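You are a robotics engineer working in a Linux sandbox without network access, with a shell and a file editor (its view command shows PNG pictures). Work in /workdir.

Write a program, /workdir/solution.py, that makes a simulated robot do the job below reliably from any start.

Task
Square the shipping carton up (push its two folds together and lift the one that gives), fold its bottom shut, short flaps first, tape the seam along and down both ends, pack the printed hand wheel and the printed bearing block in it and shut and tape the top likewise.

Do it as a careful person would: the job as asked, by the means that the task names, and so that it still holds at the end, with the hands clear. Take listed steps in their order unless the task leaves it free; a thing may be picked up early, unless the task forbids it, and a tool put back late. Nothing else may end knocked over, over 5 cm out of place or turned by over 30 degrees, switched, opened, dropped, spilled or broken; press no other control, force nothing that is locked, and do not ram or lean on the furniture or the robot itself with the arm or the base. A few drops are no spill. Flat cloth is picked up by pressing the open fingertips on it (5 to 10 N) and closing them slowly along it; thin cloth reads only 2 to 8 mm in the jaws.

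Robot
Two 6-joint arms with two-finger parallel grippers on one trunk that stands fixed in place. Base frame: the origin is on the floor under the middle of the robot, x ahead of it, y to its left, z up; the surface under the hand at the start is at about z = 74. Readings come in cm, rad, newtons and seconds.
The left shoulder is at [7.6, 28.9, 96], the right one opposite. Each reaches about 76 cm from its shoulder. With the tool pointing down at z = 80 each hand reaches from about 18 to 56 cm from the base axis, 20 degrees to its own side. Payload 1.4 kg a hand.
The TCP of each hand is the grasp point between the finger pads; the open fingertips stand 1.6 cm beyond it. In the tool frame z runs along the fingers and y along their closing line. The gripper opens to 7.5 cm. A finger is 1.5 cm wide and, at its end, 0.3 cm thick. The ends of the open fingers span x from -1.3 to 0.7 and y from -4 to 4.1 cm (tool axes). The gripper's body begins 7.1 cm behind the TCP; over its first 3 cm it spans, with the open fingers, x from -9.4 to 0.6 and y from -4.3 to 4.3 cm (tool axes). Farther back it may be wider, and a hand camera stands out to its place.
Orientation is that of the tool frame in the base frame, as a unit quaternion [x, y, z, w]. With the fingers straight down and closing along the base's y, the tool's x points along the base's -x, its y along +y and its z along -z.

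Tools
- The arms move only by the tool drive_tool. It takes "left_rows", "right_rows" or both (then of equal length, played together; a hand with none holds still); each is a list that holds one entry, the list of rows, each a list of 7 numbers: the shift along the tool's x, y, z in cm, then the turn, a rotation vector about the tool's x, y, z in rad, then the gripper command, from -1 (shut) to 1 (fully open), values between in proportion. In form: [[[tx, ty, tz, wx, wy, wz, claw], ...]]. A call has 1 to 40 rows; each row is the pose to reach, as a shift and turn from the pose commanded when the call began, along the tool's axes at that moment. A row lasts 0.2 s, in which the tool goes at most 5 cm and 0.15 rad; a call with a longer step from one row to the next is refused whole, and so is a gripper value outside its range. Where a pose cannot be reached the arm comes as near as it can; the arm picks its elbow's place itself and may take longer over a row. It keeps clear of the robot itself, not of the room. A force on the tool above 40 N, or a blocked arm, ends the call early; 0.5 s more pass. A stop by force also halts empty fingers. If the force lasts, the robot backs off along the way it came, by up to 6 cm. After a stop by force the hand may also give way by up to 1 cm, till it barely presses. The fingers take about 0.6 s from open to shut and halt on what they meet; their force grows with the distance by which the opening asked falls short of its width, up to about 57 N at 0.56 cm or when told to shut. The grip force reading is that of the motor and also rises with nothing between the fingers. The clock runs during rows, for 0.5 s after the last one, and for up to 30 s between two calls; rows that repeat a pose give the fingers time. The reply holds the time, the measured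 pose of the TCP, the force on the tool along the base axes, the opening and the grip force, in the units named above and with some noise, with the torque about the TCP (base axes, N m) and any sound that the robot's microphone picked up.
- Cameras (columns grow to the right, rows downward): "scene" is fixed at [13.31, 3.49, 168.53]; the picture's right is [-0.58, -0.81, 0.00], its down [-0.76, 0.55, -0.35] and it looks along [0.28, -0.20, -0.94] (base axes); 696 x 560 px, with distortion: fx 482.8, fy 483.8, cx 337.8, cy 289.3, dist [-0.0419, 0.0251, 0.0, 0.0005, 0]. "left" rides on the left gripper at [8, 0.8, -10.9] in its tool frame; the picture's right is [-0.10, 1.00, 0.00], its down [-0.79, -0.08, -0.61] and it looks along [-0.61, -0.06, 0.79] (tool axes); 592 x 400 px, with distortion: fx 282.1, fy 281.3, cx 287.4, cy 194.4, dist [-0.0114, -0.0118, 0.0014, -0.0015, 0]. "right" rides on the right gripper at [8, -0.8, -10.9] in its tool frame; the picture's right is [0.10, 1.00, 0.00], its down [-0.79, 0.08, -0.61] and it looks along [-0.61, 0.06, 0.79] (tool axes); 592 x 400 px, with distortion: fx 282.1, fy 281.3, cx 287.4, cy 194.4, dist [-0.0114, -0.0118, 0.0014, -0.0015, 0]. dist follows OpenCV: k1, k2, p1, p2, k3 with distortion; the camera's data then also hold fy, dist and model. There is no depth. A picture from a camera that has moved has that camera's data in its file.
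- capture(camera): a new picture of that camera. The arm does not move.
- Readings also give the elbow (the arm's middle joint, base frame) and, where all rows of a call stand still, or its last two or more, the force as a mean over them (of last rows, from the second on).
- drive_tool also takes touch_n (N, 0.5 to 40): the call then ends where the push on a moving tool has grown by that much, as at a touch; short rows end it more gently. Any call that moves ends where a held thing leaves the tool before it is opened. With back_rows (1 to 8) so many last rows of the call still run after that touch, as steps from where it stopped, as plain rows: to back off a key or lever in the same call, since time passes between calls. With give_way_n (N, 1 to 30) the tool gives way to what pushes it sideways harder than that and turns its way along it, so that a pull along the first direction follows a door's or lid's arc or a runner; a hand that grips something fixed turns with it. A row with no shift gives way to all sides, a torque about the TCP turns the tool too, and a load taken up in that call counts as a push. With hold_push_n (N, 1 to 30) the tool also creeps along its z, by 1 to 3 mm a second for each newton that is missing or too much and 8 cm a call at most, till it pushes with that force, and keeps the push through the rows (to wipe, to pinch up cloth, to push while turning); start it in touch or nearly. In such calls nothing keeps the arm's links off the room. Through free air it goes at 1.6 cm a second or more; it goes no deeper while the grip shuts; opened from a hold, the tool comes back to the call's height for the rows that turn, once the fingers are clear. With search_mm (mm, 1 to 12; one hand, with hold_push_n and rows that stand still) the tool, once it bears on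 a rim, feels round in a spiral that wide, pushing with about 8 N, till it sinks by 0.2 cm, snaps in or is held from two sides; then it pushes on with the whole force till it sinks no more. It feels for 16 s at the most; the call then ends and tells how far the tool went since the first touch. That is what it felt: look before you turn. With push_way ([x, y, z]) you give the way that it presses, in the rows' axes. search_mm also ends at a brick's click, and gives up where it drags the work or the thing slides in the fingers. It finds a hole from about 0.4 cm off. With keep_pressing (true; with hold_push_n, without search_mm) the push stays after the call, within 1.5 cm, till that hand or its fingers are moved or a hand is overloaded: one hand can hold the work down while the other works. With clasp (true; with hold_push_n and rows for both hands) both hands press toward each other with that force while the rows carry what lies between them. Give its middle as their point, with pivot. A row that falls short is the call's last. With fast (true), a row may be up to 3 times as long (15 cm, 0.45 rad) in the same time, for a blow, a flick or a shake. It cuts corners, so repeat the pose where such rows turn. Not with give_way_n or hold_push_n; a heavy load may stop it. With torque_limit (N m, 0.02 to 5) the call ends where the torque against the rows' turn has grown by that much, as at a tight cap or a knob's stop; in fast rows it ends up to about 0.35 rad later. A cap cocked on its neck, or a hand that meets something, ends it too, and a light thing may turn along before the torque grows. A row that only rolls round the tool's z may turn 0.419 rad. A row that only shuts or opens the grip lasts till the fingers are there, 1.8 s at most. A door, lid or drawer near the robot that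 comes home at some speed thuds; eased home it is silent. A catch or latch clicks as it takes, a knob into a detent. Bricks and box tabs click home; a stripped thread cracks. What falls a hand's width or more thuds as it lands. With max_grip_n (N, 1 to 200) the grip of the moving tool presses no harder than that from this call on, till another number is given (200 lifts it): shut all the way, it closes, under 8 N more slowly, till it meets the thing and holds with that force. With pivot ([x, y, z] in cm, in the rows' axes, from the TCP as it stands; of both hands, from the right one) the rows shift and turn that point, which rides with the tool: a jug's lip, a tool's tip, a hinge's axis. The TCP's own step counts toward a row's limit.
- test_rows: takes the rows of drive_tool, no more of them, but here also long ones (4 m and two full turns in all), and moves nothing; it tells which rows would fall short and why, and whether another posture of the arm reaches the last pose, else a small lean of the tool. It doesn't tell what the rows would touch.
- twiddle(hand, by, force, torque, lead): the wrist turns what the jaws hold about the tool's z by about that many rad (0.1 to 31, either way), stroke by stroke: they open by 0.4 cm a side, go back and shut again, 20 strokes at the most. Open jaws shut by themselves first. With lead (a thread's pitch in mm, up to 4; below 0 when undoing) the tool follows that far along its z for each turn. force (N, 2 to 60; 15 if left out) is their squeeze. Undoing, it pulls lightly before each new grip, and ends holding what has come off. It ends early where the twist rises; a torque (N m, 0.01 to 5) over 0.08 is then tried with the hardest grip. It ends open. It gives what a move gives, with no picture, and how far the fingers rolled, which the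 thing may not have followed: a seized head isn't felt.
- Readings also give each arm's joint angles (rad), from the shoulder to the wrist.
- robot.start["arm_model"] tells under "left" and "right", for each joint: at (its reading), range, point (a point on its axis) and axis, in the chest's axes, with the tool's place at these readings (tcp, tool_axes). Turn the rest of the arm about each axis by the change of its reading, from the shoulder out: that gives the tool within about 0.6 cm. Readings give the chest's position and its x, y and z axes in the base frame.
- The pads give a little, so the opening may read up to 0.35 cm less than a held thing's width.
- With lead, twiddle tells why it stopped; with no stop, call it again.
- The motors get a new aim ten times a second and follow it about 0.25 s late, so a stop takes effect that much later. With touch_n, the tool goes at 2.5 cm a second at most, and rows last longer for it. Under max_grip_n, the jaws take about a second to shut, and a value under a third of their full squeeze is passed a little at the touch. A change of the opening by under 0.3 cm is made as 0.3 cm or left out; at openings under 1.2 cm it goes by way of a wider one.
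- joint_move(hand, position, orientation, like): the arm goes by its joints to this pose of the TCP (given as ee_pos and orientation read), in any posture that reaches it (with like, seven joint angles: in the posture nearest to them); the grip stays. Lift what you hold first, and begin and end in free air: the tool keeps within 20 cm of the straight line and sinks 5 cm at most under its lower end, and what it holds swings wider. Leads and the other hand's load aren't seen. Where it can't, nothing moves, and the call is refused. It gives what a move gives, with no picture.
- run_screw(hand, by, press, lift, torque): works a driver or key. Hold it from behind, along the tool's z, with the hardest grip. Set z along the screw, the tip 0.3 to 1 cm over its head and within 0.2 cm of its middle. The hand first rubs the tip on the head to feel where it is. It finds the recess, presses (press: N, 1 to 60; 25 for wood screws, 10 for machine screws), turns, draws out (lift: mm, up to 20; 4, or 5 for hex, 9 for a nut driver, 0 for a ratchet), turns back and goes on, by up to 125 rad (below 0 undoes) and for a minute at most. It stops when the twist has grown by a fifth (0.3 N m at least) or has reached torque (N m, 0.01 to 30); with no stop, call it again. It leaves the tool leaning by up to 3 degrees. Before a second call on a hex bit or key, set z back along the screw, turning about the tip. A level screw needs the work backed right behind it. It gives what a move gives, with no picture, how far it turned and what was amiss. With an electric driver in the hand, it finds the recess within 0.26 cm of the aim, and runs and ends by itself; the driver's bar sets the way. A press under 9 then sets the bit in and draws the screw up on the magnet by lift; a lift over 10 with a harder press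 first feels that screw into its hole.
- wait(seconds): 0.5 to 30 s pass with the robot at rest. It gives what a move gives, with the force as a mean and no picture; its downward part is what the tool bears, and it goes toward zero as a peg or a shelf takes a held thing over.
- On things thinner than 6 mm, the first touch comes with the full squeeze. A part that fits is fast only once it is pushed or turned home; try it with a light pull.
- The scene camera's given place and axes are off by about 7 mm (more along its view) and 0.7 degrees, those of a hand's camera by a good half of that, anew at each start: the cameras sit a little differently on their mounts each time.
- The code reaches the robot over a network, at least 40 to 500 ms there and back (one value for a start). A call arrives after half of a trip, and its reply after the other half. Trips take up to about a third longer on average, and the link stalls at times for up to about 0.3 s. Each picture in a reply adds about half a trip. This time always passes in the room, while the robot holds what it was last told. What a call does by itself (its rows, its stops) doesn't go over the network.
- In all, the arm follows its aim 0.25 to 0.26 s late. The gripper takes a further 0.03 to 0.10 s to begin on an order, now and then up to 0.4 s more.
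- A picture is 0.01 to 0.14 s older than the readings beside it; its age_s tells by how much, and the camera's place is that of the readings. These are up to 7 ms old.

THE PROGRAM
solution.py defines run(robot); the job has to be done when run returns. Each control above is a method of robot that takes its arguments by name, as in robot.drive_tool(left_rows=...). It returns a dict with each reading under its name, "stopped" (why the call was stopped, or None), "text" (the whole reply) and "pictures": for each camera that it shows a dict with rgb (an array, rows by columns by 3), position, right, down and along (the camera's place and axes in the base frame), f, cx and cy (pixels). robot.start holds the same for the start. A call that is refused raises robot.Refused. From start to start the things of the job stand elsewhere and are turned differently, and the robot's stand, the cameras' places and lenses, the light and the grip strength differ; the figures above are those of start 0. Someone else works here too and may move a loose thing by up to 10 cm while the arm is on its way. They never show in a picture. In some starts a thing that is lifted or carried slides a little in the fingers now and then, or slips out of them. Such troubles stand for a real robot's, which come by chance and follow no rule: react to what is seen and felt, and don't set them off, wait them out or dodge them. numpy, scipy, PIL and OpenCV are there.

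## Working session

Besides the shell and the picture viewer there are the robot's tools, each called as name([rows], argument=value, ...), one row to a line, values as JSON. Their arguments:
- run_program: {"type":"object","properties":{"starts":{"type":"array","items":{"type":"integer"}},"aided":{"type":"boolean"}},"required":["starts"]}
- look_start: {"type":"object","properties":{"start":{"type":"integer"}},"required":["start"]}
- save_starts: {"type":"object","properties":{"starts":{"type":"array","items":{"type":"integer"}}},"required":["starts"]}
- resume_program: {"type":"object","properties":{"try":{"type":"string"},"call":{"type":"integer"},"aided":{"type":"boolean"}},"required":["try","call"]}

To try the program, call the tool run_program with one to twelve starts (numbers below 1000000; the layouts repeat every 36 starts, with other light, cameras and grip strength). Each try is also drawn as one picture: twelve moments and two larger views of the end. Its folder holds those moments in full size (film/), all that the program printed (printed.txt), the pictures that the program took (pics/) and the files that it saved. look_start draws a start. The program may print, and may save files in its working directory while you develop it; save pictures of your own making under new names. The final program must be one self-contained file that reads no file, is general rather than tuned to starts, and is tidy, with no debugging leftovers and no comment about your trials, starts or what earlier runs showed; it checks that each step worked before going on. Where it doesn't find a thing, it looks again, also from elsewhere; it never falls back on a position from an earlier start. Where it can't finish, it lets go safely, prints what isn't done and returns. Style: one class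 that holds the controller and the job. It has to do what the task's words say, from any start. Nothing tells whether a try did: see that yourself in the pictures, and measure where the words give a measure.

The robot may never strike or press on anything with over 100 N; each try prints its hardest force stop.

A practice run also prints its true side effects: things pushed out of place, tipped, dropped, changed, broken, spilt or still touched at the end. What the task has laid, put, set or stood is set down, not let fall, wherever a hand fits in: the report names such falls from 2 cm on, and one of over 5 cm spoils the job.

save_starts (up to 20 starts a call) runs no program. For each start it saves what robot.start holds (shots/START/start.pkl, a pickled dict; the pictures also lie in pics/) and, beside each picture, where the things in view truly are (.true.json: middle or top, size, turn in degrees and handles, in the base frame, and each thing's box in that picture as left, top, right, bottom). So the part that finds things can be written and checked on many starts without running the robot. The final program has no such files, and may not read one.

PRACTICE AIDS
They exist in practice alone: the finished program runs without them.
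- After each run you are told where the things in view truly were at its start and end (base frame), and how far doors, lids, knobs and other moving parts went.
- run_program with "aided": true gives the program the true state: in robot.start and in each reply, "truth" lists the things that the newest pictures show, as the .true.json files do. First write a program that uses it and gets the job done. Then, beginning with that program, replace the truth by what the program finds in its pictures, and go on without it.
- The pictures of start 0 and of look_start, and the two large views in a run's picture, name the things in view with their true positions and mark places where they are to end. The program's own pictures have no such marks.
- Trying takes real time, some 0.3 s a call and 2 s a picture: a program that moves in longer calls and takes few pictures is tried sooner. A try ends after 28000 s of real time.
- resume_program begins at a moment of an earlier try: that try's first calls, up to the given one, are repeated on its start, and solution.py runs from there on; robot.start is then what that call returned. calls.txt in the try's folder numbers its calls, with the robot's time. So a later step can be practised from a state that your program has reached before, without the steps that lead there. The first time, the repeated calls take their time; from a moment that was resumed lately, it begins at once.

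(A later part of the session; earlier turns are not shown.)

```bash
cd /workdir; cat src/1_geo.py src/2_ctrl.py src/3_see.py
```

```text
"""Squares up a flat shipping carton, shuts and tapes its bottom, packs two printed parts and shuts and tapes the top.

Lengths are in cm, forces in N, angles in degrees (joint angles in rad). A pose is (position, axes) in the base frame.
"""
from collections import namedtuple
from itertools import product

import cv2
import numpy as np
from scipy.spatial.transform import Rotation as Rot


def V(*numbers):
    return np.array(numbers, float)


def unit(v):
    return np.asarray(v, float) / np.linalg.norm(v)


def sin(angle):
    return np.sin(np.radians(angle))


def cos(angle):
    return np.cos(np.radians(angle))


def wrap(angle, period=360):
    return (angle + period / 2) % period - period / 2


def heading(angle):
    return V(cos(angle), sin(angle), 0)


def azimuth(v):
    return np.degrees(np.arctan2(v[1], v[0]))


def spin(axis, rad):
    """Rotation matrices about a coordinate axis, one for each angle."""
    i, j = (axis + 1) % 3, (axis + 2) % 3
    R = np.zeros(np.shape(rad) + (3, 3))
    R[..., axis, axis] = 1
    R[..., i, i] = R[..., j, j] = np.cos(rad)
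    R[..., j, i] = np.sin(rad)
    R[..., i, j] = -R[..., j, i]
    return R


def Rx(angle):
    return spin(0, np.radians(angle))


def Ry(angle):
    return spin(1, np.radians(angle))


def Rz(angle):
    return spin(2, np.radians(angle))


def frame(z, x):
    """Axes with this z, and with an x as near to the given one as can be."""
    z = unit(z)
    x = unit(x - z * (z @ x))
    return np.column_stack([x, np.cross(z, x), z])


def leaning(toward, tilt):
    """Fingers that point down and lean toward a level direction, with the camera under them."""
    return frame(toward * sin(tilt) - Z * cos(tilt), -toward)


def between(a, b, share):
    turn = Rot.from_matrix(a[1].T @ b[1]).as_rotvec()
    return a[0] + share * (b[0] - a[0]), a[1] @ Rot.from_rotvec(share * turn).as_matrix()


def apart(a, b):
    """Distance and angle (rad) between two poses."""
    return np.linalg.norm(a[0] - b[0]), np.arccos(np.clip((np.trace(a[1].T @ b[1]) - 1) / 2, -1, 1))


def box_distance(points, box):
    centre, R, half = box
    d = np.abs((points - centre) @ R) - half
    return np.linalg.norm(np.maximum(d, 0), axis=-1) + np.minimum(d.max(-1), 0)


X, Y, Z = np.eye(3)
DOWN = leaning(X, 0)
TABLE = 74.0

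# The arms. The left one is the mirror image of the right one.
HANDS = ("left", "right")
SIDE = {"left": 1.0, "right": -1.0}
OTHER = {"left": "right", "right": "left"}
SHOULDER = V(6, -30, 96)
LOW = V(-2.583, -1.536, 0.035, -1.536, 0.035, -2.059)
HIGH = V(3.019, 2.059, 3.054, 1.536, 3.107, 2.059)
STIFFNESS = V(296, 320, 320, 8.8, 8.8, 8.8)  # N m per rad, from the command to the true joint
FLEX = 0.25  # give that the readings don't show, as a share of that which they show
TIP = V(0, 0, 1.6)
TRUNK = (V(2, 0, 60), np.eye(3), V(15, 45, 29.5))
# Balls (x, y, z, radius) that cover the upper arm, the forearm, the wrist, the hand and a shut finger.
BALLS = [np.array(balls, float) for balls in (
    [(0, 0, 7, 5), (0, 0, 13, 4.5), (0, 0, 19, 4.5), (0, 0, 26.4, 5.5)],
    [(4, 0, 5, 5), (10, 0, 6, 4), (15, 0, 6, 3.8), (20, 0, 6, 3.8), (24.5, 0, 6, 4.5)],
    [(3.7, 0, 3, 4.2), (7.4, 0, 0, 3.8), (7.4, 0, 6, 3.8)],
    [(-4.4, 0, -13.5, 3.4), (-4.4, 0, -10.3, 3.2), (-8.2, 0, -9, 2), (-1.5, 2.4, -7.5, 2.3), (-1.5, -2.4, -7.5, 2.3),
     (-4.5, 2.6, -7.5, 2.2), (-4.5, -2.6, -7.5, 2.2), (-7.4, 2.4, -7.2, 2.3), (-7.4, -2.4, -7.2, 2.3),
     (0.5, 0, -12.3, 1.5), (3, 0, -12.3, 1.5), (5.5, 0, -12.3, 1.5), (8.4, -0.8, -12.2, 2.2)],
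    [(0, 0.2, 0.9, 0.8), (-0.4, 0.4, -0.7, 1.2), (-1.2, 0.7, -2.6, 1.7), (-1.2, 1.1, -5, 1.8), (-3.4, 1.1, -4.4, 1.8),
     (-6.6, 1.1, -5.9, 1.8)])]
RADII = np.concatenate([balls[:, 3] for balls in BALLS + BALLS[-1:]])
CAMERA_BALL = sum(map(len, BALLS[:4])) - 1


def links(hand, q):
    """Frames of upper arm, forearm, wrist and tool for joint angles of shape (..., 6)."""
    q = np.moveaxis(np.asarray(q, float), -1, 0)
    R0 = spin(2, q[0])
    p1, R1 = SHOULDER + R0 @ V(2, 0, 0), R0 @ spin(1, q[1])
    p2, R2 = p1 + R1 @ V(0, 0, 26.4), R1 @ spin(1, q[2] - np.pi / 2)
    p3, R3 = p2 + R2 @ V(24.5, 0, 6), R2 @ spin(1, q[3])
    R4 = R3 @ spin(2, np.pi / 2 - q[4]) @ spin(0, q[5]) @ Ry(90)
    p4 = p3 + R3 @ V(7.4, 0, 0) + R4 @ V(4.4, 0, 16.63)
    mirror = V(1, -SIDE[hand], 1)
    return [(p * mirror, R * np.outer(mirror, mirror)) for p, R in ((p1, R1), (p2, R2), (p3, R3), (p4, R4))]


def forward(hand, q):
    return links(hand, q)[-1]


def inverse(hand, pose):
    """Joint angles for a pose, and the room (rad) that is left to their limits: below 0 it is out of reach."""
    mirror = V(1, -SIDE[hand], 1)
    p, R = pose[0] * mirror, pose[1] * np.outer(mirror, mirror)
    wrist = p - R @ V(4.4, 0, 16.63) - SHOULDER
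    q1 = np.arctan2(wrist[1], wrist[0])
    A = spin(2, -q1) @ R
    yaw = np.arcsin(np.clip(A[1, 2], -1, 1))
    pitch = (np.arctan2(-A[2, 2], A[0, 2]) + np.pi / 2) % (2 * np.pi) - np.pi / 2
    B = (spin(1, pitch) @ spin(2, yaw)).T @ A
    out, up = np.hypot(*wrist[:2]) - 2 - 7.4 * np.cos(pitch), wrist[2] + 7.4 * np.sin(pitch)
    upper, fore, span = 26.4, np.hypot(24.5, 6), np.hypot(out, up)
    bend = np.arccos(np.clip((span ** 2 - upper ** 2 - fore ** 2) / (2 * upper * fore), -1, 1))
    q2 = np.arctan2(out, up) - np.arctan2(fore * np.sin(bend), upper + fore * np.cos(bend))
    q3 = bend + np.arctan2(6, 24.5)
    q = V(q1, q2, q3, pitch - q2 - q3 + np.pi / 2, np.pi / 2 - yaw, np.arctan2(B[2, 1], B[1, 1]))
    return q, min((q - LOW).min(), (HIGH - q).min(), (upper + fore - span) / 10)


def pushing(hand, pose, *loads):
    """The command under which the soft arm rests at this pose and exerts the loads: (point in tool axes, force)."""
    q = inverse(hand, pose)[0]
    p, R = forward(hand, q + 1e-5 * np.vstack([np.zeros(6), np.eye(6)]))
    for point, force in loads:
        moved = p + R @ point
        q = q + (moved[1:] - moved[0]) @ force * 1e3 / STIFFNESS
    return forward(hand, q)


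def touching(hand, place, R, force=(0, 0, 0), tip=TIP):
    """The command that puts the fingertips at a place, pushing with a force."""
    pose = (place - R @ tip, R)
    return pushing(hand, pose, (tip, force)) if np.any(force) and inverse(hand, pose)[1] > -0.1 else pose


def arm_balls(hand, q, width, load=None):
    """Middles and radii of the balls that cover an arm and its load (balls in tool axes)."""
    mirror = V(1, -SIDE[hand], 1)
    finger = BALLS[4][:, :3] + V(0, width / 2, 0)
    tool = [BALLS[3][:, :3] * mirror, finger, finger * V(1, -1, 1)] + ([] if load is None else [load[:, :3]])
    local = [balls[:, :3] * mirror for balls in BALLS[:3]] + [np.vstack(tool)]
    middles = [p[..., None, :] + points @ np.swapaxes(R, -1, -2) for (p, R), points in zip(links(hand, q), local)]
    return np.concatenate(middles, -2), RADII if load is None else np.r_[RADII, load[:, 3]]


# The carton. Its axes run along the long walls, across them and from bottom to top. Shear is the angle between
# the walls; flaps are the angles of the bottom short, bottom long, top short and top long flaps (90 is shut).
Carton = namedtuple("Carton", "centre axes shear flaps")
LONG, SHORT, WALL, FLAP, BOARD = 10.68, 7.68, 4.8, 7.6, 0.35
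LYING = np.column_stack([Y, Z, X])
BOTTOM_UP = np.column_stack([X, -Y, -Z])


def panels(carton):
    """Corners of the four walls and the eight flaps."""
    across = V(-cos(carton.shear), sin(carton.shear), 0)
    posts = [LONG * a * X + SHORT * b * across for a, b in ((-1, -1), (1, -1), (1, 1), (-1, 1))]
    flaps = np.broadcast_to(np.reshape(carton.flaps, (2, -1))[:, [1, 0, -1, -2]], (2, 4))
    quads = []
    for k in range(4):
        a, b = posts[k], posts[(k + 1) % 4]
        along, half = unit(b - a), WALL - 0.4 * (k % 2)
        quads.append([a - half * Z, b - half * Z, b + half * Z, a + half * Z])
        for end, angle in zip((-Z, Z), flaps[:, k]):
            c, d = a + 0.3 * along + half * end, b - 0.3 * along + half * end
            out = FLAP * (cos(angle) * end + sin(angle) * np.cross(Z, along))
            quads.append([c, d, d + out, c + out])
    return carton.centre + np.array(quads) @ carton.axes.T


def resting(place, axes, shear, flaps):
    """A carton that rests on the table."""
    carton = Carton(V(place[0], place[1], 0), axes, shear, V(*flaps))
    return carton._replace(centre=carton.centre + Z * (TABLE + BOARD / 2 - panels(carton)[..., 2].min()))


def carton_box(carton):
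    local = (panels(carton).reshape(-1, 3) - carton.centre) @ carton.axes
    low, high = local.min(0) - BOARD / 2, local.max(0) + BOARD / 2
    return carton.centre + carton.axes @ (low + high) / 2, carton.axes, (high - low) / 2


# Loose things lie at a middle and a yaw. The gun's axes run to its nose, to the left of that and up as it lies.
Thing = namedtuple("Thing", "centre yaw")
PARTS = ("block", "wheel")
SIZE = {"block": V(7.2, 2.8, 3.4), "wheel": V(5.1, 5.1, 3.0), "gun": V(30.7, 12.5, 5.8)}
GUN_BALLS = np.array([(3.6, 0.75, 0, 6), (-13, -1.85, 0, 3), (-9, -1.85, 0, 3), (-4.5, -1.85, 0, 3),
                      (10.3, -2.5, 0, 3), (13.6, -4, 1.4, 2.2), (13.6, -4, -1.4, 2.2)])
GUN_GRIP = V(-6.5, -1.85, -0.5)
GUN_HOLD = Ry(-10) @ DOWN @ Rz(180)  # the tool's axes in the gun's while taping
GUN_WEIGHT, GUN_MIDDLE = 4.3, V(1.5, 0, 0)
ROLLER, ROLLER_RADIUS = V(14.15, -5.05, 0), 1.2


def thing_balls(name, thing):
    balls = {"gun": GUN_BALLS, "wheel": np.array([(0, 0, -0.5, 2.8)]),
             "block": np.array([(-2, 0, -0.5, 2.1), (0, 0, 0, 2), (2, 0, -0.5, 2.1)])}[name]
    return np.column_stack([thing.centre + balls[:, :3] @ Rz(thing.yaw).T, balls[:, 3]])


class Trouble(Exception):
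    """A step did not go as it should."""


class Job:
    def __init__(self, robot):
        self.robot, self.now = robot, robot.start
        self.aim = {hand: self.reading(hand) for hand in HANDS}
        self.width = {hand: 7.5 for hand in HANDS}
        self.load = {hand: None for hand in HANDS}
        self.random = np.random.default_rng(0)
        self.heard = ""
        self.edge, self.side = 20.0, 30.0  # the table's near and left edges
        self.foot, self.end = 55.0, 30.0  # the leaflet's foot and its left end
        self.carton, self.things = None, {}

    # ---------------------------------------------------------------- controller

    def reading(self, hand):
        return V(*self.now[hand + "_ee_pos"]), Rot.from_quat(self.now[hand + "_orientation"]).as_matrix()

    def joints(self, hand):
        """Joint angles, with the give that the motors don't read."""
        read, told = inverse(hand, self.reading(hand))[0], inverse(hand, self.aim[hand])[0]
        return read + FLEX * np.clip(read - told, -0.3, 0.3)

    def pose(self, hand):
        return forward(hand, self.joints(hand))

    def tip(self, hand):
        p, R = self.pose(hand)
        return p + R @ TIP

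    def play(self, rows, **options):
        """Drives the hands through rows of (pose, opening)."""
        if any(inverse(hand, pose)[1] < -0.02 for hand in rows for pose, _ in rows[hand]):
            raise Trouble("a pose is out of reach")
        self.heard = ""
        for first in range(0, max(map(len, rows.values())), 40):
            batch = {hand: rows[hand][first:first + 40] for hand in rows}
            call = {}
            for hand in batch:
                p0, R0 = self.aim[hand]
                call[hand + "_rows"] = [[
                    [*map(float, R0.T @ (p - p0)), *map(float, Rot.from_matrix(R0.T @ R).as_rotvec()),
                     float(np.clip(width / 3.75 - 1, -1, 1))] for (p, R), width in batch[hand]]]
            self.now = self.robot.drive_tool(**call, **options)
            self.heard += "".join(line for line in self.now["text"].split("\n") if "heard" in line)
            cut_short = self.now["stopped"] or "out of reach" in self.now["text"] and "a pose was out of reach"
            for hand in batch:
                self.aim[hand] = self.reading(hand) if cut_short else batch[hand][-1][0]
                self.width[hand] = batch[hand][-1][1]
            if cut_short:
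                raise Trouble(cut_short)

    def follow(self, ways, speed=2.0, turn=0.11, hold=1, **options):
        """Moves the hands in step along straight lines. A way is a list of poses, each with an opening or without."""
        last = {hand: (*self.aim[hand], self.width[hand]) for hand in ways}
        rows = {hand: [] for hand in ways}
        for stops in zip(*ways.values()):
            goal = {hand: (*stop, last[hand][2])[:3] for hand, stop in zip(ways, stops)}
            count = max(1, *[int(np.ceil(max(apart(last[hand], goal[hand]) / V(speed, turn)))) for hand in ways])
            for hand, share in product(ways, np.arange(1, count + 1) / count):
                width = last[hand][2] + share * (goal[hand][2] - last[hand][2])
                rows[hand].append((between(last[hand], goal[hand], share), width))
            last = goal
        self.play({hand: row + row[-1:] * hold for hand, row in rows.items()}, **options)

    def shifted(self, hand, shift):
        return self.aim[hand][0] + shift, self.aim[hand][1]

    def grip(self, hand, width, force=200):
        self.play({hand: [(self.aim[hand], width)] * 5}, max_grip_n=force)
        return self.now[hand + "_width"]

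    def wait(self, seconds):
        self.now = self.robot.wait(seconds=seconds)

    # ---------------------------------------------------------------- free moves

    def clearance(self, hand, q, width=None, without=(), other=None):
        """Room between an arm at these joint angles and everything else; other is the other arm's joint angles."""
        middles, radii = arm_balls(hand, q, self.width[hand] if width is None else width, self.load[hand])
        slope = unit(V(1, 0, -0.5))
        room = [np.where(middles[..., 0] > self.edge - radii, middles[..., 2] - TABLE, 99),
                np.max([(V(self.foot, 0, TABLE) - middles) @ slope, middles[..., 2] - 101, middles[..., 1] - self.end], 0),
                np.where(np.arange(len(radii)) < 4, 99, box_distance(middles, TRUNK))]
        if self.carton and "carton" not in without:
            room.append(box_distance(middles, carton_box(self.carton)))
        balls = [thing_balls(name, thing) for name, thing in self.things.items() if name not in without]
        for ball in balls:
            room.append((np.linalg.norm(middles[..., None, :] - ball[:, :3], axis=-1) - ball[:, 3]).min(-1))
        if "arm" not in without:
            second = OTHER[hand]
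            there, sizes = arm_balls(second, self.joints(second) if other is None else other, self.width[second],
                                     self.load[second])
            room.append((np.linalg.norm(middles[..., None, :] - there[..., None, :, :], axis=-1) - sizes).min(-1) - 1)
        body = np.linalg.norm(middles[..., None, 12:, :] - middles[..., :6, None, :], axis=-1) - radii[:6, None]
        stretch = (middles[..., 10, 0] - 6) * np.cos(q[..., 0]) - (SIDE[hand] * middles[..., 10, 1] - 30) * np.sin(q[..., 0])
        return np.min([(np.min(room, 0) - radii).min(-1), (body - radii[12:]).min((-1, -2)) + 1.5, stretch - 8], 0)

    def route(self, hand, start, goal, other):
        """Joint angles from start to goal, closely spaced, that keep clear of everything."""
        def line(a, b):
            return np.linspace(a, b, int(np.abs(b - a).max() / 0.04) + 2)

        def free(a, b):
            q = line(a, b)
            need = np.min([room + growth * np.abs(q - end).max(-1) for room, end in zip(ends, (start, goal))], 0)
            return (self.clearance(hand, q, other=other) >= np.minimum(need, margin)).all()

        ends = self.clearance(hand, np.array([start, goal]), other=other) - 0.3
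        for margin, growth in ((3.0, 10), (1.5, 4), (0.3, 0)):
            trees = [[(start, None)], [(goal, None)]]
            for attempt in range(250):
                near = (start, goal, (start + goal) / 2)[attempt // 2 % 3]
                via = near + self.random.normal(0, 1, 6) * self.random.uniform(0.1, 0.8)
                via = np.clip(via, LOW + 0.05, HIGH - 0.05) if attempt else start
                nodes = [min(tree, key=lambda node: np.abs(node[0] - via).sum()) for tree in trees]
                joined = [free(node[0], via) for node in nodes]
                if all(joined):
                    corners = [via]
                    for node in nodes:
                        corners.reverse()
                        while node:
                            corners.insert(0, node[0])
                            node = node[1]
                    corners.reverse()
                    for _ in range(0 if attempt == 0 else 12):
                        dense = np.vstack([line(a, b) for a, b in zip(corners, corners[1:])])
                        owner = np.concatenate([[k] * len(line(*corners[k:k + 2])) for k in range(len(corners) - 1)])
                        i, j = sorted(self.random.integers(len(dense), size=2))
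                        if owner[i] < owner[j] and free(dense[i], dense[j]):
                            corners = corners[:owner[i] + 1] + [dense[i], dense[j]] + corners[owner[j] + 1:]
                    return np.vstack([line(a, b) for a, b in zip(corners, corners[1:])])
                for tree, node, fits in zip(trees, nodes, joined):
                    if fits:
                        tree.append((via, node))
        raise Trouble("there is no free way for the " + hand + " arm")

    def travel(self, goals, speed=4.0):
        """Takes the hands through free air to their goals: poses, each with an opening or without."""
        if any(inverse(hand, goal)[1] < 0 for hand, goal in goals.items()):
            raise Trouble("a pose is out of reach")
        at = {hand: np.clip(inverse(hand, self.aim[hand])[0], LOW + 0.01, HIGH - 0.01) for hand in HANDS}
        ends = {hand: inverse(hand, goal)[0] for hand, goal in goals.items()}
        order = sorted(goals, key=lambda hand: -min(3, self.clearance(hand, ends[hand], other=at[OTHER[hand]])))
        rows, steps = {}, {}
        for hand in order:
            q = self.route(hand, at[hand], ends[hand], at[OTHER[hand]])
            at[hand] = ends[hand]
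            poses = list(zip(*forward(hand, q)))
            effort = np.cumsum([0] + [max(apart(a, b) / V(speed, speed / 32)) + 1e-9 for a, b in zip(poses, poses[1:])])
            marks = np.linspace(0, effort[-1], int(effort[-1]) + 2)[1:]
            steps[hand] = np.column_stack([np.interp(marks, effort, joint) for joint in q.T])
        count = max(map(len, steps.values()))
        padded = {hand: np.vstack([q] + [q[-1:]] * (count - len(q))) for hand, q in steps.items()}
        together = len(goals) == 2 and self.clearance("left", padded["left"], other=padded["right"]).min() >= min(
            2, self.clearance("left", padded["left"][[0, -1]], other=padded["right"][[0, -1]]).min() - 0.3)
        for hand in order:
            rows[hand] = [(pose, self.width[hand]) for pose in zip(*forward(hand, (padded if together else steps)[hand]))]
            rows[hand] += [(rows[hand][-1][0], (*goals[hand], self.width[hand])[2])]
        for group in [order] if together else [[hand] for hand in order]:
            self.play({hand: rows[hand] for hand in group})

    def ease(self, hand, poses, width=None, without=("carton", "arm")):
        """How well an arm gets to these poses: at 1 it has room to spare, under 0 it can't."""
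        solved = [inverse(hand, pose) for pose in poses]
        reach = min(room for _, room in solved) / 0.15
        if reach < 0:
            return reach - 1
        return min(reach, (self.clearance(hand, np.array([q for q, _ in solved]), width, without).min() + 0.8) / 0.8, 1)

    # ---------------------------------------------------------------- seeing

    def sight(self, hand, q, targets):
        """Room between an arm and the scene camera's lines of sight to the targets."""
        middles, radii = arm_balls(hand, q, self.width[hand], self.load[hand])
        eye = V(*self.robot.start["pictures"]["scene"]["position"]) if self.eye is None else self.eye
        rays = (targets - eye) / np.linalg.norm(targets - eye, axis=1)[:, None]
        offset = middles - eye
        off_line = np.sqrt(np.maximum((offset ** 2).sum(-1)[..., None] - np.maximum(offset @ rays.T, 0) ** 2, 0))
        return (off_line.min(-1) - radii).min(-1)

    def look(self, targets=None):
        """Takes the arms out of the view of the targets and gives the scene camera's picture."""
        if targets is None:
            targets = panels(self.carton).reshape(-1, 3)
        goals = {}
        for hand in HANDS:
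            now = self.joints(hand)
            if self.sight(hand, now, targets) > 1.5:
                continue
            poses = [(V(6, 30 * SIDE[hand], height) + reach * heading(SIDE[hand] * swing),
                      Rz(SIDE[hand] * swing) @ leaning(X, tilt))
                     for swing, reach, height, tilt in product(range(-15, 106, 15), (24, 32, 42), (86, 98), (0, 30))]
            poses = [pose for pose in poses if inverse(hand, pose)[1] > 0.1]
            q = np.array([inverse(hand, pose)[0] for pose in poses])
            merit = (np.minimum(self.sight(hand, q, targets), 4) + 10 * np.minimum(self.clearance(hand, q, without=("arm",)) - 4, 0)
                     - np.abs(q - now).max(1) - 0.3 * np.abs(q - now).sum(1))
            goals[hand] = poses[np.argmax(merit)]
        if goals:
            self.travel(goals)
        return self.capture("scene")

    def capture(self, camera):
        self.now = {**self.now, **self.robot.capture(camera=camera)}
        return self.now["pictures"][camera]
```

```bash
cd /workdir; cat src/4_steps.py
```

```text
    # ---------------------------------------------------------------- the wheel and the block

    def grasps(self, name, thing, most_tilt=50):
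        """Poses from which to take a part, the most upright first."""
        found = []
        yaws = [(thing.yaw + flip + skew, abs(skew)) for flip in (0, 180) for skew in (0, -20, 20)]
        for (yaw, skew), pitch, roll, along in product(
                yaws if name == "block" else [(yaw, 0) for yaw in range(-150, 151, 15)],
                (0, 15, -15, 30, -30, 40, 48), (0, 12, -12), (0, -2.2) if name == "block" else (0,)):
            tilt = np.hypot(pitch, roll)
            if tilt <= most_tilt:
                place = thing.centre * V(1, 1, 0) + (TABLE + 0.9 + abs(roll) / 20) * Z
                place = place + along * heading(thing.yaw) * np.sign(cos(yaw - thing.yaw))
                R = Rz(yaw) @ Ry(-pitch) @ Rx(roll) @ DOWN
                place = place + (R[:, 2] * V(1, 1, 0)) * 0.8
                cost = abs(pitch) + 2 * abs(roll) + skew - 8 * along + (name == "wheel") * abs(yaw) / 30
                found.append((cost, (place - R @ TIP, R)))
        return [pose for _, pose in sorted(found, key=lambda grasp: grasp[0])]

    def best_grasp(self, name, spot=None, most_tilt=50):
        """The hand and the pose for taking a part, so that it can also be set down at the spot; or None."""
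        thing, best = self.things[name], (0, None)
        for pose, hand in product(self.grasps(name, thing, most_tilt), HANDS):
            if inverse(hand, pose)[1] > 0.02:
                ease = self.ease(hand, [pose, self.above(pose)], 7.5, (name, "arm"))
                if spot is not None and ease > best[0]:
                    ease = min(ease, self.placing(hand, name, pose, thing.centre, spot)[0])
                best = max(best, (ease, (hand, pose)), key=lambda option: option[0])
                if ease >= 0.7:
                    break
        return best[1]

    def placing(self, hand, name, pose, middle, spot):
        """Ease and pose for setting a part that is held in this pose down at a spot."""
        radial = azimuth(spot - SHOULDER * V(1, -SIDE[hand], 1)) - azimuth(pose[1][:, 1]) + 90
        options = []
        for off in (0, -25, 25, -50, 50):
            turn = Rz(radial + off)
            down = (spot + 0.2 * Z + turn @ (pose[0] - middle), turn @ pose[1])
            options.append((self.ease(hand, [down, self.above(down)], 7, (name, "arm")) - abs(off) / 500, down))
        return max(options, key=lambda option: option[0])

    @staticmethod
    def above(pose, height=6):
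        return pose[0] + height * unit(Z - pose[1][:, 2]), pose[1]

    def pick(self, name, spot=None):
        """Takes a part. Gives the hand and the part's pose in the tool's axes."""
        for _ in range(4):
            grasp = self.best_grasp(name, spot)
            if grasp is None:
                raise Trouble("the " + name + " is out of reach")
            hand, pose = grasp
            self.give_room(hand)
            self.travel({hand: (*self.above(pose), 7.5)})
            planned = self.things[name]
            thing = self.things[name] = self.see_close(hand, name)
            turned = wrap(thing.yaw - planned.yaw, 180) if name == "block" else 0
            pose = (thing.centre + Rz(turned) @ (pose[0] - planned.centre), Rz(turned) @ pose[1])
            if np.linalg.norm(thing.centre - planned.centre) > 2.5 or abs(turned) > 20 or inverse(hand, pose)[1] < 0:
                continue
            self.follow({hand: [self.above(pose, 4), pose]}, speed=1.5)
            held = self.grip(hand, 0, 25) > 0.6
            if held:
                del self.things[name]
                middle = pose[1].T @ (thing.centre - pose[0])
                self.load[hand] = np.array([[*middle, SIZE[name][0] / 2.5]])
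                self.follow({hand: [self.above(pose)]})
                return hand, (middle, pose[1].T @ Rz(thing.yaw))
            self.follow({hand: [(*pose, 7.5), self.above(pose)]})
        raise Trouble("the " + name + " could not be gripped")

    def give_room(self, hand):
        """Takes the other arm out of this one's way."""
        other = OTHER[hand]
        if SIDE[other] * self.aim[other][0][1] < 35:
            self.travel({other: (V(30, 48 * SIDE[other], 97), Rz(35 * SIDE[other]) @ DOWN)})

    def store(self, name, keep_out):
        """Moves a part to a free place outside these boxes, near to the left hand."""
        spots = np.array([(x, y, TABLE + SIZE[name][2] / 2) for x in np.arange(self.edge + 3.5, 62, 1)
                          for y in np.arange(self.side - 3.5, -35, -1) if x < self.foot - 4 or y > self.end + 6])
        room = np.min([box_distance(spots * V(1, 1, 0) + box[0] * Z, box) - SIZE[name][0] / 2
                       for box in keep_out + [carton_box(self.carton)]], 0)
        for ball in np.vstack([thing_balls(other, thing) for other, thing in self.things.items() if other != name]):
            room = np.minimum(room, np.linalg.norm(spots - ball[:3], axis=1) - ball[3] - 5)
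        far = np.maximum(np.hypot(spots[:, 0] - 6, spots[:, 1] - 30) - 52, 0) + np.maximum(29 - spots[:, 0], 0)
        brink = np.maximum(5.5 - np.minimum(spots[:, 0] - self.edge, self.side - spots[:, 1]), 0)
        way = np.linalg.norm(spots - self.things[name].centre, axis=1)
        spot = spots[np.argmax(np.minimum(room, 2) - 0.25 * far - 0.3 * brink - 0.01 * way)]
        hand, (middle, axes) = self.pick(name, spot)
        held, load = self.aim[hand], self.load[hand]
        self.load[hand] = None
        pose = self.placing(hand, name, held, held[0] + held[1] @ middle, spot)[1]
        self.load[hand] = load
        self.travel({hand: self.above(pose)}, speed=3)
        self.follow({hand: [pose]}, speed=1.2)
        self.let_go(hand, name)
        self.things[name] = Thing(spot, azimuth(pose[1] @ axes[:, 0]))
        self.follow({hand: [self.above(pose)]}, hold=0)

    def let_go(self, hand, name):
        if self.now[hand + "_width"] < 0.6:
            raise Trouble("the " + name + " slipped out")
        self.grip(hand, min(self.now[hand + "_width"] + 1.6, 7.5))
        self.load[hand] = None

    def clear_away(self, keep_out):
        """Moves the parts that lie in these boxes."""
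        for name in sorted(set(PARTS) & set(self.things), key=lambda part: -self.things[part].centre[1]):
            balls = thing_balls(name, self.things[name])
            if min((box_distance(balls[:, :3] * V(1, 1, 0) + box[0] * Z, box) - balls[:, 3]).min() for box in keep_out) < 0:
                self.store(name, keep_out)

    def pack(self, name):
        """Sets a part on the carton's floor, the block along one long wall and the wheel along the other."""
        if not self.best_grasp(name, most_tilt=33):
            self.store(name, self.work_room())
        hand, (middle, axes) = self.pick(name)
        centre, along = self.carton.centre * V(1, 1, 0), heading(self.long_axis())
        aside = np.cross(Z, along) * (-1 if name == "block" else 1)
        options = []
        for pitch in (0, 8, 15, 21):
            R = leaning(along, pitch)
            tilted = Rot.from_rotvec(np.cross(aside, Z) * np.radians(11)).as_matrix() @ R
            height = TABLE + 2 * BOARD + 0.3 + np.abs((tilted @ axes)[2]) @ SIZE[name] / 2 - (tilted @ middle)[2]
            place = centre + (0.16 * pitch - 0.2) * along
            poses = [(place + (TABLE + 22) * Z, leaning(along, pitch + 12)), (place + (TABLE + 13) * Z, R),
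                     (place + aside * (3.2 if name == "block" else 2.2) + height * Z, tilted)]
            options.append((self.ease(hand, poses, 3.0) - pitch / 100, poses))
        poses = max(options, key=lambda option: option[0])[1]
        self.travel({hand: poses[0]}, speed=3)
        self.follow({hand: poses[1:]}, speed=1.2)
        self.let_go(hand, name)
        self.follow({hand: poses[1::-1]}, hold=0)

    # ---------------------------------------------------------------- the flat carton

    def work_place(self, top):
        """Where the carton stands to be folded and taped."""
        handle = self.gun_pose(self.gun_home, DOWN)[0]
        return V(np.clip(self.edge + 12.5, 39, 47), min(max(-5 if top else -10, handle[1] + 29), self.side - 12), 0)

    def work_yaw(self, top):
        return -21 if top else np.interp(self.work_place(top)[1], (-10, -4), (-20, -13))

    def work_room(self):
        return [(self.work_place(False) + TABLE * Z, Rz(yaw), V(12, 10.5, 9)) for yaw in (0, 45, 90, 135)]

    def flat_way(self):
        """Places and yaws through which the flat carton slides to where it can be squared."""
        gun = thing_balls("gun", self.things["gun"])
        start, yaw = self.carton.centre, azimuth(self.carton.axes[:, 2])
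        x = min(max(42, self.edge + 13), self.foot - 14)
        y = min(max((gun[:, 1] + gun[:, 3]).max() + 25.5, -26), self.side - 21)
        if abs(yaw) < 7 and -2 < start[0] - x < 5 and -1 < start[1] - y < 6:
            return [(start, yaw)]
        end, best = V(x, y, start[2]), (-99, None)
        for bulge in product((0, -3, -6, -9), (0, 3, 6)):
            way = [(start + f * (end - start) + sin(180 * f) * V(*bulge, 0), (1 - f) * yaw) for f in np.linspace(0, 1, 9)]
            room = 2.0
            for place, turn in way[1:-1]:
                box = (place + 2.5 * Z, Rz(turn), V(12.4, 18.3, 3))
                room = min(room, (box_distance(gun[:, :3], box) - gun[:, 3]).min(), place[0] - self.edge - 9,
                           self.foot - place[0] - np.abs(box[1][0]) @ box[2])
            best = max(best, (room - 0.1 * np.linalg.norm(bulge), way), key=lambda option: option[0])
        return best[1]

    def make_room(self):
        way = self.flat_way()
        boxes = [(place, Rz(yaw), V(13.4, 19.3, 3)) for place, yaw in way[1:]]
        fold = (way[-1][0] + Rz(way[-1][1]) @ V(0, 21.5, 0), Rz(way[-1][1]), V(4, 4, 3))
        self.clear_away(boxes + [fold] + self.work_room())

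    def slide(self):
        """Presses on the flat carton with both hands and slides it into place."""
        way = self.flat_way()
        if len(way) == 1:
            return
        yaw = way[0][1]
        spot = heading(90 - np.clip(yaw / 2, -45, 45)) * (12 if abs(yaw) > 45 else 15)

        def presses(hand, back, tilt):
            stops = [(way[0], 4, 0), (way[0], 0.5, 0), *[(stop, -0.4, 4) for stop in way], (way[-1], 4, 0)]
            poses = []
            for (place, turn), height, force in stops:
                tip = (place + Rz(turn) @ (SIDE[hand] * spot - back * X)) * V(1, 1, 0)
                R = leaning(unit(tip - V(6, 30 * SIDE[hand], 0)), tilt)
                poses.append((*touching(hand, tip + (TABLE + 0.9 + height) * Z, R, -force * Z), 0))
            return poses
        ways = {hand: max([(self.ease(hand, presses(hand, back, tilt), 0) - back / 30 - tilt / 300, presses(hand, back, tilt))
                           for back, tilt in product((0, 4) if abs(yaw) < 45 else (0,), (15, 28, 40))],
                          key=lambda option: option[0])[1] for hand in HANDS}
        self.travel({hand: ways[hand][0] for hand in HANDS})
        if self.moved():
            return self.slide()
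        self.follow({hand: ways[hand][1:] for hand in HANDS}, speed=1.2)
        self.carton = resting(way[-1][0], LYING, self.carton.shear, self.carton.flaps)
        self.see_carton()

    def fold_grip(self, hand, tilt=35):
        """The tool's axes for pushing on a fold of the lying carton."""
        return Rz(azimuth(self.carton.axes[:, 2])) @ Rx(-SIDE[hand] * tilt) @ Ry(-15) @ DOWN

    def set_on_table(self, places):
        """Sets the shut fingertips on the table at these places. Gives the height at which each feels it."""
        def at(hand, height, force=0):
            return (*touching(hand, places[hand] * V(1, 1, 0) + (TABLE + height) * Z, self.fold_grip(hand), -force * Z), 0)
        self.follow({hand: [at(hand, 1), at(hand, -0.7, 2)] for hand in places}, speed=0.8)
        return {hand: self.tip(hand)[2] for hand in places}

    def square(self):
        """Pushes the two folds together, lifts the right one and carries it over the top until the creases keep square."""
        left = self.carton.axes[:, 0]
        places = {hand: self.carton.centre + SIDE[hand] * (LONG + SHORT + 2) * left for hand in HANDS}
        self.travel({hand: (*touching(hand, places[hand] + 4 * Z, self.fold_grip(hand)), 0) for hand in HANDS})
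        if self.moved():
            raise Trouble("the carton was moved")
        level = self.set_on_table(places)
        folds = {hand: (places[hand] - SIDE[hand] * 1.7 * left) * V(1, 1, 0) + (level[hand] + 0.25) * Z for hand in HANDS}

        def squeeze(force, lift):
            push = force * (left - Z * lift / 36)
            return {"left": [touching("left", folds["left"], self.fold_grip("left"), -push)],
                    "right": [touching("right", folds["right"] + lift * Z, self.fold_grip("right"), push)]}
        self.follow(squeeze(0, 0), speed=1, hold=0)
        self.follow(squeeze(5, 0), speed=0.5)
        for hand in HANDS:
            folds[hand] += left * ((self.tip(hand) - folds[hand]) @ left)
        self.follow(squeeze(6.5, 2.5), speed=0.5)
        for force in (10, 12, 14):
            self.follow(squeeze(force, 3), speed=0.5, hold=2)
            if (self.tip("left") - self.tip("right")) @ left < (folds["left"] - folds["right"]) @ left - 0.35:
                break
        else:
            self.follow(squeeze(0, 0), speed=0.5)
            raise Trouble("neither fold gives")
        self.lean_over("right", folds["left"], 15, 130, force)

    def lean_over(self, hand, corner, start, end, force=2):
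        """One hand stays at a lower corner of the lying carton; this one pushes the opposite wall over toward it."""
        other = OTHER[hand]
        toward = SIDE[other] * self.carton.axes[:, 0]
        hinge = corner - toward * (2 * LONG - 0.1) + Z * 0.2
        R = self.fold_grip(hand)

        def stop(angle, push, out=0):
            radius = np.interp(angle, (70, 100), (15.3, 14)) + out
            place = hinge + (1.3 * Z - 0.9 * toward) + radius * (Z * sin(angle) - toward * cos(angle))
            push = push * unit(corner - place)
            return {hand: touching(hand, place, R, push, 0 * TIP),
                    other: touching(other, corner, self.fold_grip(other, np.interp(angle, (50, 80), (35, 57))),
                                    -toward * (push @ toward))}
        angles = [*np.arange(start, end, 10), end]
        stops = [stop(angle, np.interp(angle, (25, 45, 65), (force, 0.55 * force, 1.8))) for angle in angles]
        self.follow({h: [s[h] for s in stops] for h in HANDS}, speed=1)
        self.wait(20)
        stops = [stop(angle, 0) for angle in np.arange(end, 85, -10)] + [stop(80, 0, 1.5), stop(68, 0, 5)]
        self.follow({h: [s[h] for s in stops] for h in HANDS}, speed=1, hold=0)
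        self.follow({other: [self.shifted(other, 3 * toward + 4 * Z)], hand: [self.shifted(hand, -2 * toward)]}, hold=0)
        self.carton = resting(corner - toward * LONG, self.carton.axes, 90, self.carton.flaps)
        self.see_carton()

    def stand_up(self):
        """Takes the lying carton by its uppermost bottom flap and stands it on its top flaps."""
        carton, options = self.carton, []
        yaw, end = azimuth(carton.axes[:, 2]), np.minimum(self.work_place(False), V(45, 99, 0))
        for hand, aside, steep in product(HANDS[::-1], (4, 1), (80, 74)):
            def hold(hinge, pitch, turn, width=0.0, back=0):
                R = Rz(turn) @ Ry(min(pitch, steep)) @ frame(X, SIDE[hand] * Y)
                return hinge - (5.1 + back) * R[:, 2], R, width
            first = carton.centre + carton.axes @ V(SIDE[hand] * aside - SHORT * cos(carton.shear), SHORT, -WALL)
            last = end + V(SHORT, SIDE[hand] * aside, TABLE + FLAP + 2 * WALL)
            way = [hold(first - 5 * carton.axes[:, 2] + Z * 0.3, 18, yaw, 5.6), hold(first, 14, yaw, 5.6)]
            for share, height, pitch in ((0.1, 93.6, 22), (0.35, 96.3, 36), (0.55, 96.8, 50), (0.75, 95.2, 72), (0.87, 93.2, 76),
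                                         (1, 91.2, 78), (1, 91.1, 80)):
                way.append(hold((first + share * (last - first)) * V(1, 1, 0) + height * Z, pitch, yaw * (1 - share)))
            way += [hold(last, 76, 0, 4.5, 3), hold(last, 66, 0, 4.5, 5.5)]
            options.append((self.ease(hand, way, 4.5), hand, way))
        _, hand, way = max(options, key=lambda option: option[0])
        self.give_room(hand)
        self.travel({hand: way[0]})
        if self.moved():
            return self.stand_up()
        self.follow({hand: way[1:2]})
        self.pinch(hand)
        self.follow({hand: way[2:-2]}, speed=1.2, turn=0.08)
        self.grip(hand, 4.5)
        self.follow({hand: way[-2:]}, speed=1.5, hold=0)
        self.carton = resting(end, Rz(90) @ BOTTOM_UP, 90, carton.flaps)
        self.see_carton()

    def pinch(self, hand):
        if self.grip(hand, 0, 30) < 0.12:
            self.grip(hand, 5)
            raise Trouble("the fingers missed the flap")

    # ---------------------------------------------------------------- the standing carton

    def long_axis(self, near=0):
        return near + wrap(azimuth(self.carton.axes[:, 0]) - near, 180)

    def rim(self):
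        """The middle of the carton's upper end, level with the hinges of the long flaps."""
        return self.carton.centre + WALL * Z

    def top_is_up(self):
        return self.carton.axes[2, 2] > 0.5

    def set_flaps(self, long, angle):
        flaps = self.carton.flaps.copy()
        flaps[2 * self.top_is_up() + long] = angle
        self.carton = self.carton._replace(flaps=flaps)

    def turn(self, place, yaw):
        """Takes the standing carton by a long flap and sets it at this place, with its long axis along this yaw."""
        start, options = self.rim(), []
        shift = (place - start) * V(1, 1, 0)
        least = wrap(yaw - self.long_axis(), 180)
        if abs(least) < 6 and np.linalg.norm(shift) < 2:
            return
        for twist, hand, wall, lean, tilt in product([least] + [least - np.sign(least) * 180] * int(abs(least) > 50),
                                                     HANDS[::-1], (1, -1), (1, -1), (25, 12, 38)):
            along = heading(self.long_axis())
            R = leaning(lean * along, tilt)
            spot = wall * SHORT * np.cross(Z, along) - 2 * lean * along + 6.2 * Z
            way = [(start + spot + 4.5 * Z - 2 * lean * along, R, 4.9), (start + spot, R, 4.9)]
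            way += [(start + f * shift + Rz(f * twist) @ spot + min(1, 8 * f, 8 - 8 * f) * Z, Rz(f * twist) @ R, 0)
                    for f in np.linspace(0.1, 1, 10)]
            way.append((way[-1][0] + 4.2 * Z - Rz(twist) @ along * 2 * lean, way[-1][1], 4.9))
            options.append((self.ease(hand, way, 4.9) - abs(twist) / 1000 - abs(tilt - 25) / 200, hand, way, twist))
        _, hand, way, twist = max(options, key=lambda option: option[0])
        self.give_room(hand)
        self.travel({hand: way[0]})
        if self.moved():
            return self.turn(place, yaw)
        self.follow({hand: way[1:2]}, speed=1.5)
        self.pinch(hand)
        self.follow({hand: way[2:-1]}, speed=1.5, turn=0.1, hold=2)
        self.grip(hand, 4.9)
        self.follow({hand: way[-1:]}, speed=1.5, hold=0)
        self.carton = self.carton._replace(centre=self.carton.centre + shift, axes=Rz(twist) @ self.carton.axes)
        self.see_carton()

    def fold(self, long):
        """Both hands fold a pair of flaps in from the sides, so that the pushes cancel."""
        outward = heading(self.long_axis(0) + 90 if long else self.long_axis(90))
        rim = self.rim() - (0 if long else 0.4) * Z

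        def stop(hand, angle, radius, tilt, moment, gap=0.6):
            inward = -SIDE[hand] * outward
            normal = inward * cos(angle) - Z * sin(angle)
            place = rim - inward * (SHORT if long else LONG) + radius * (inward * sin(angle) + Z * cos(angle)) - gap * normal
            R = Rot.from_rotvec(np.radians(skew[hand]) * -Y).as_matrix() @ leaning(inward, tilt)
            return (*touching(hand, place, R, normal * moment / radius), 1.5)
        if long:
            stops = [(0, 5.8, 52, 0, 4), (0, 5.8, 52, 0, 1), (10, 5.8, 52, 8), (25, 5.6, 52, 16), (45, 5.2, 52, 24),
                     (60, 5, 52, 26), (75, 4.8, 52, 27), (90, 4.6, 52, 29)]
            back = [(75, 4.8, 52, 16), (60, 5, 52, 8), (40, 5.3, 52, 0), (20, 5.5, 52, 0, 3)]
        else:
            stops = [(0, 5.8, 50, 0, 4), (0, 5.8, 50, 0, 1), (10, 5.8, 50, 6), (25, 5.8, 50, 12), (45, 5.6, 45, 18),
                     (60, 5.3, 40, 19), (75, 5, 35, 20), (90, 4.5, 32, 21), (105, 4.2, 30, 22), (120, 4, 27, 22),
                     (135, 4, 25, 24), (145, 4, 23, 24)]
            back = [(135, 4, 25, 8), (110, 4.3, 28, 4), (90, 4.5, 32, 0), (60, 5, 40, 0), (30, 5.5, 45, 0, 3)]
        skew = {}
        for hand in HANDS:
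            merits = []
            for skew[hand] in range(0, 41, 8):
                merits.append((self.ease(hand, [stop(hand, *s) for s in stops + back], 1.5) - skew[hand] / 200, skew[hand]))
            skew[hand] = max(merits)[1]
        self.travel({hand: stop(hand, *stops[0]) for hand in HANDS})
        if self.moved():
            return self.fold(long)
        self.follow({hand: [stop(hand, *s) for s in stops[1:]] for hand in HANDS}, speed=1)
        self.wait(25 if long else 4)
        self.follow({hand: [stop(hand, *s) for s in back] for hand in HANDS}, speed=1.2, hold=0)
        self.set_flaps(long, 53 if long else 90)
        self.see_carton()

    def tumble(self):
        """Clasps the long walls and tips the carton a quarter turn away from the robot."""
        carton = self.carton
        yaw, last = wrap(azimuth(carton.axes[:, 1]) - 90, 180), abs(carton.axes[2, 2]) < 0.5
        end = V(np.clip(self.edge + 10, 39, 44), max(self.work_place(False)[1], -9), 0)
        end = self.pack_place() if last else end
        stops = [(0, 0, 4, 0, 0), (0, 0, 1, 0, 0), (0, 0, 0, 5, 0), (0, 0, 0, 5, 2)]
        stops += [(min(0.4 + 1.5 * f, 1), f, 0, 5, 2) for f in np.linspace(0, 1, 7)]
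        stops += [(1, 1, 0, 5, -0.1), (1, 1, 1, 0, 0), (1, 1, 4, 0, 0)]

        def turned(moved, tipped):
            axes = Rz(yaw + moved * (-10 - yaw)) @ Ry(90 * tipped) @ Rz(-yaw) @ carton.axes
            return resting(carton.centre + moved * (end - carton.centre), axes, 90, carton.flaps)

        def clasps(hand, pitch, slants):
            poses = []
            for moved, tipped, gap, force, lift in stops:
                slant, way = np.interp(tipped, (0, 1), slants), yaw + moved * (-10 - yaw)
                outward = SIDE[hand] * heading(90 + way)
                R = Rz(way) @ Ry(pitch + 90 * tipped) @ Rz(-SIDE[hand] * slant) @ frame(X, -SIDE[hand] * Y)
                place = turned(moved, tipped).centre + outward * (SHORT + BOARD / 2 + gap) + lift * Z
                poses.append((*touching(hand, place, R, 0.5 * Z * (lift > 0) - force * outward, V(0.6, 0, 1.6)), 5.2))
            return poses
        ways = {}
        for hand in HANDS:
            options = [clasps(hand, pitch, slants) for pitch in (25, 40, 10, 50) for slants in product((55, 45, 68), repeat=2)]
            ways[hand] = max(options, key=lambda poses: self.ease(hand, poses, 5.2))
        self.travel({hand: ways[hand][0] for hand in HANDS})
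        if self.moved():
            return self.tumble()
        self.follow({hand: ways[hand][1:3] for hand in HANDS}, speed=0.8)
        self.follow({hand: ways[hand][3:-2] for hand in HANDS}, speed=1, turn=0.08)
        self.follow({hand: ways[hand][-2:] for hand in HANDS}, speed=0.8, hold=0)
        self.carton = turned(1, 1)
        self.see_carton()

    def pack_place(self):
        x = np.clip(self.edge + 9.5, 38.5, 45)
        return V(x, max(self.work_place(False)[1], np.interp(x, (38, 45), (-8, -3))), 0)
```

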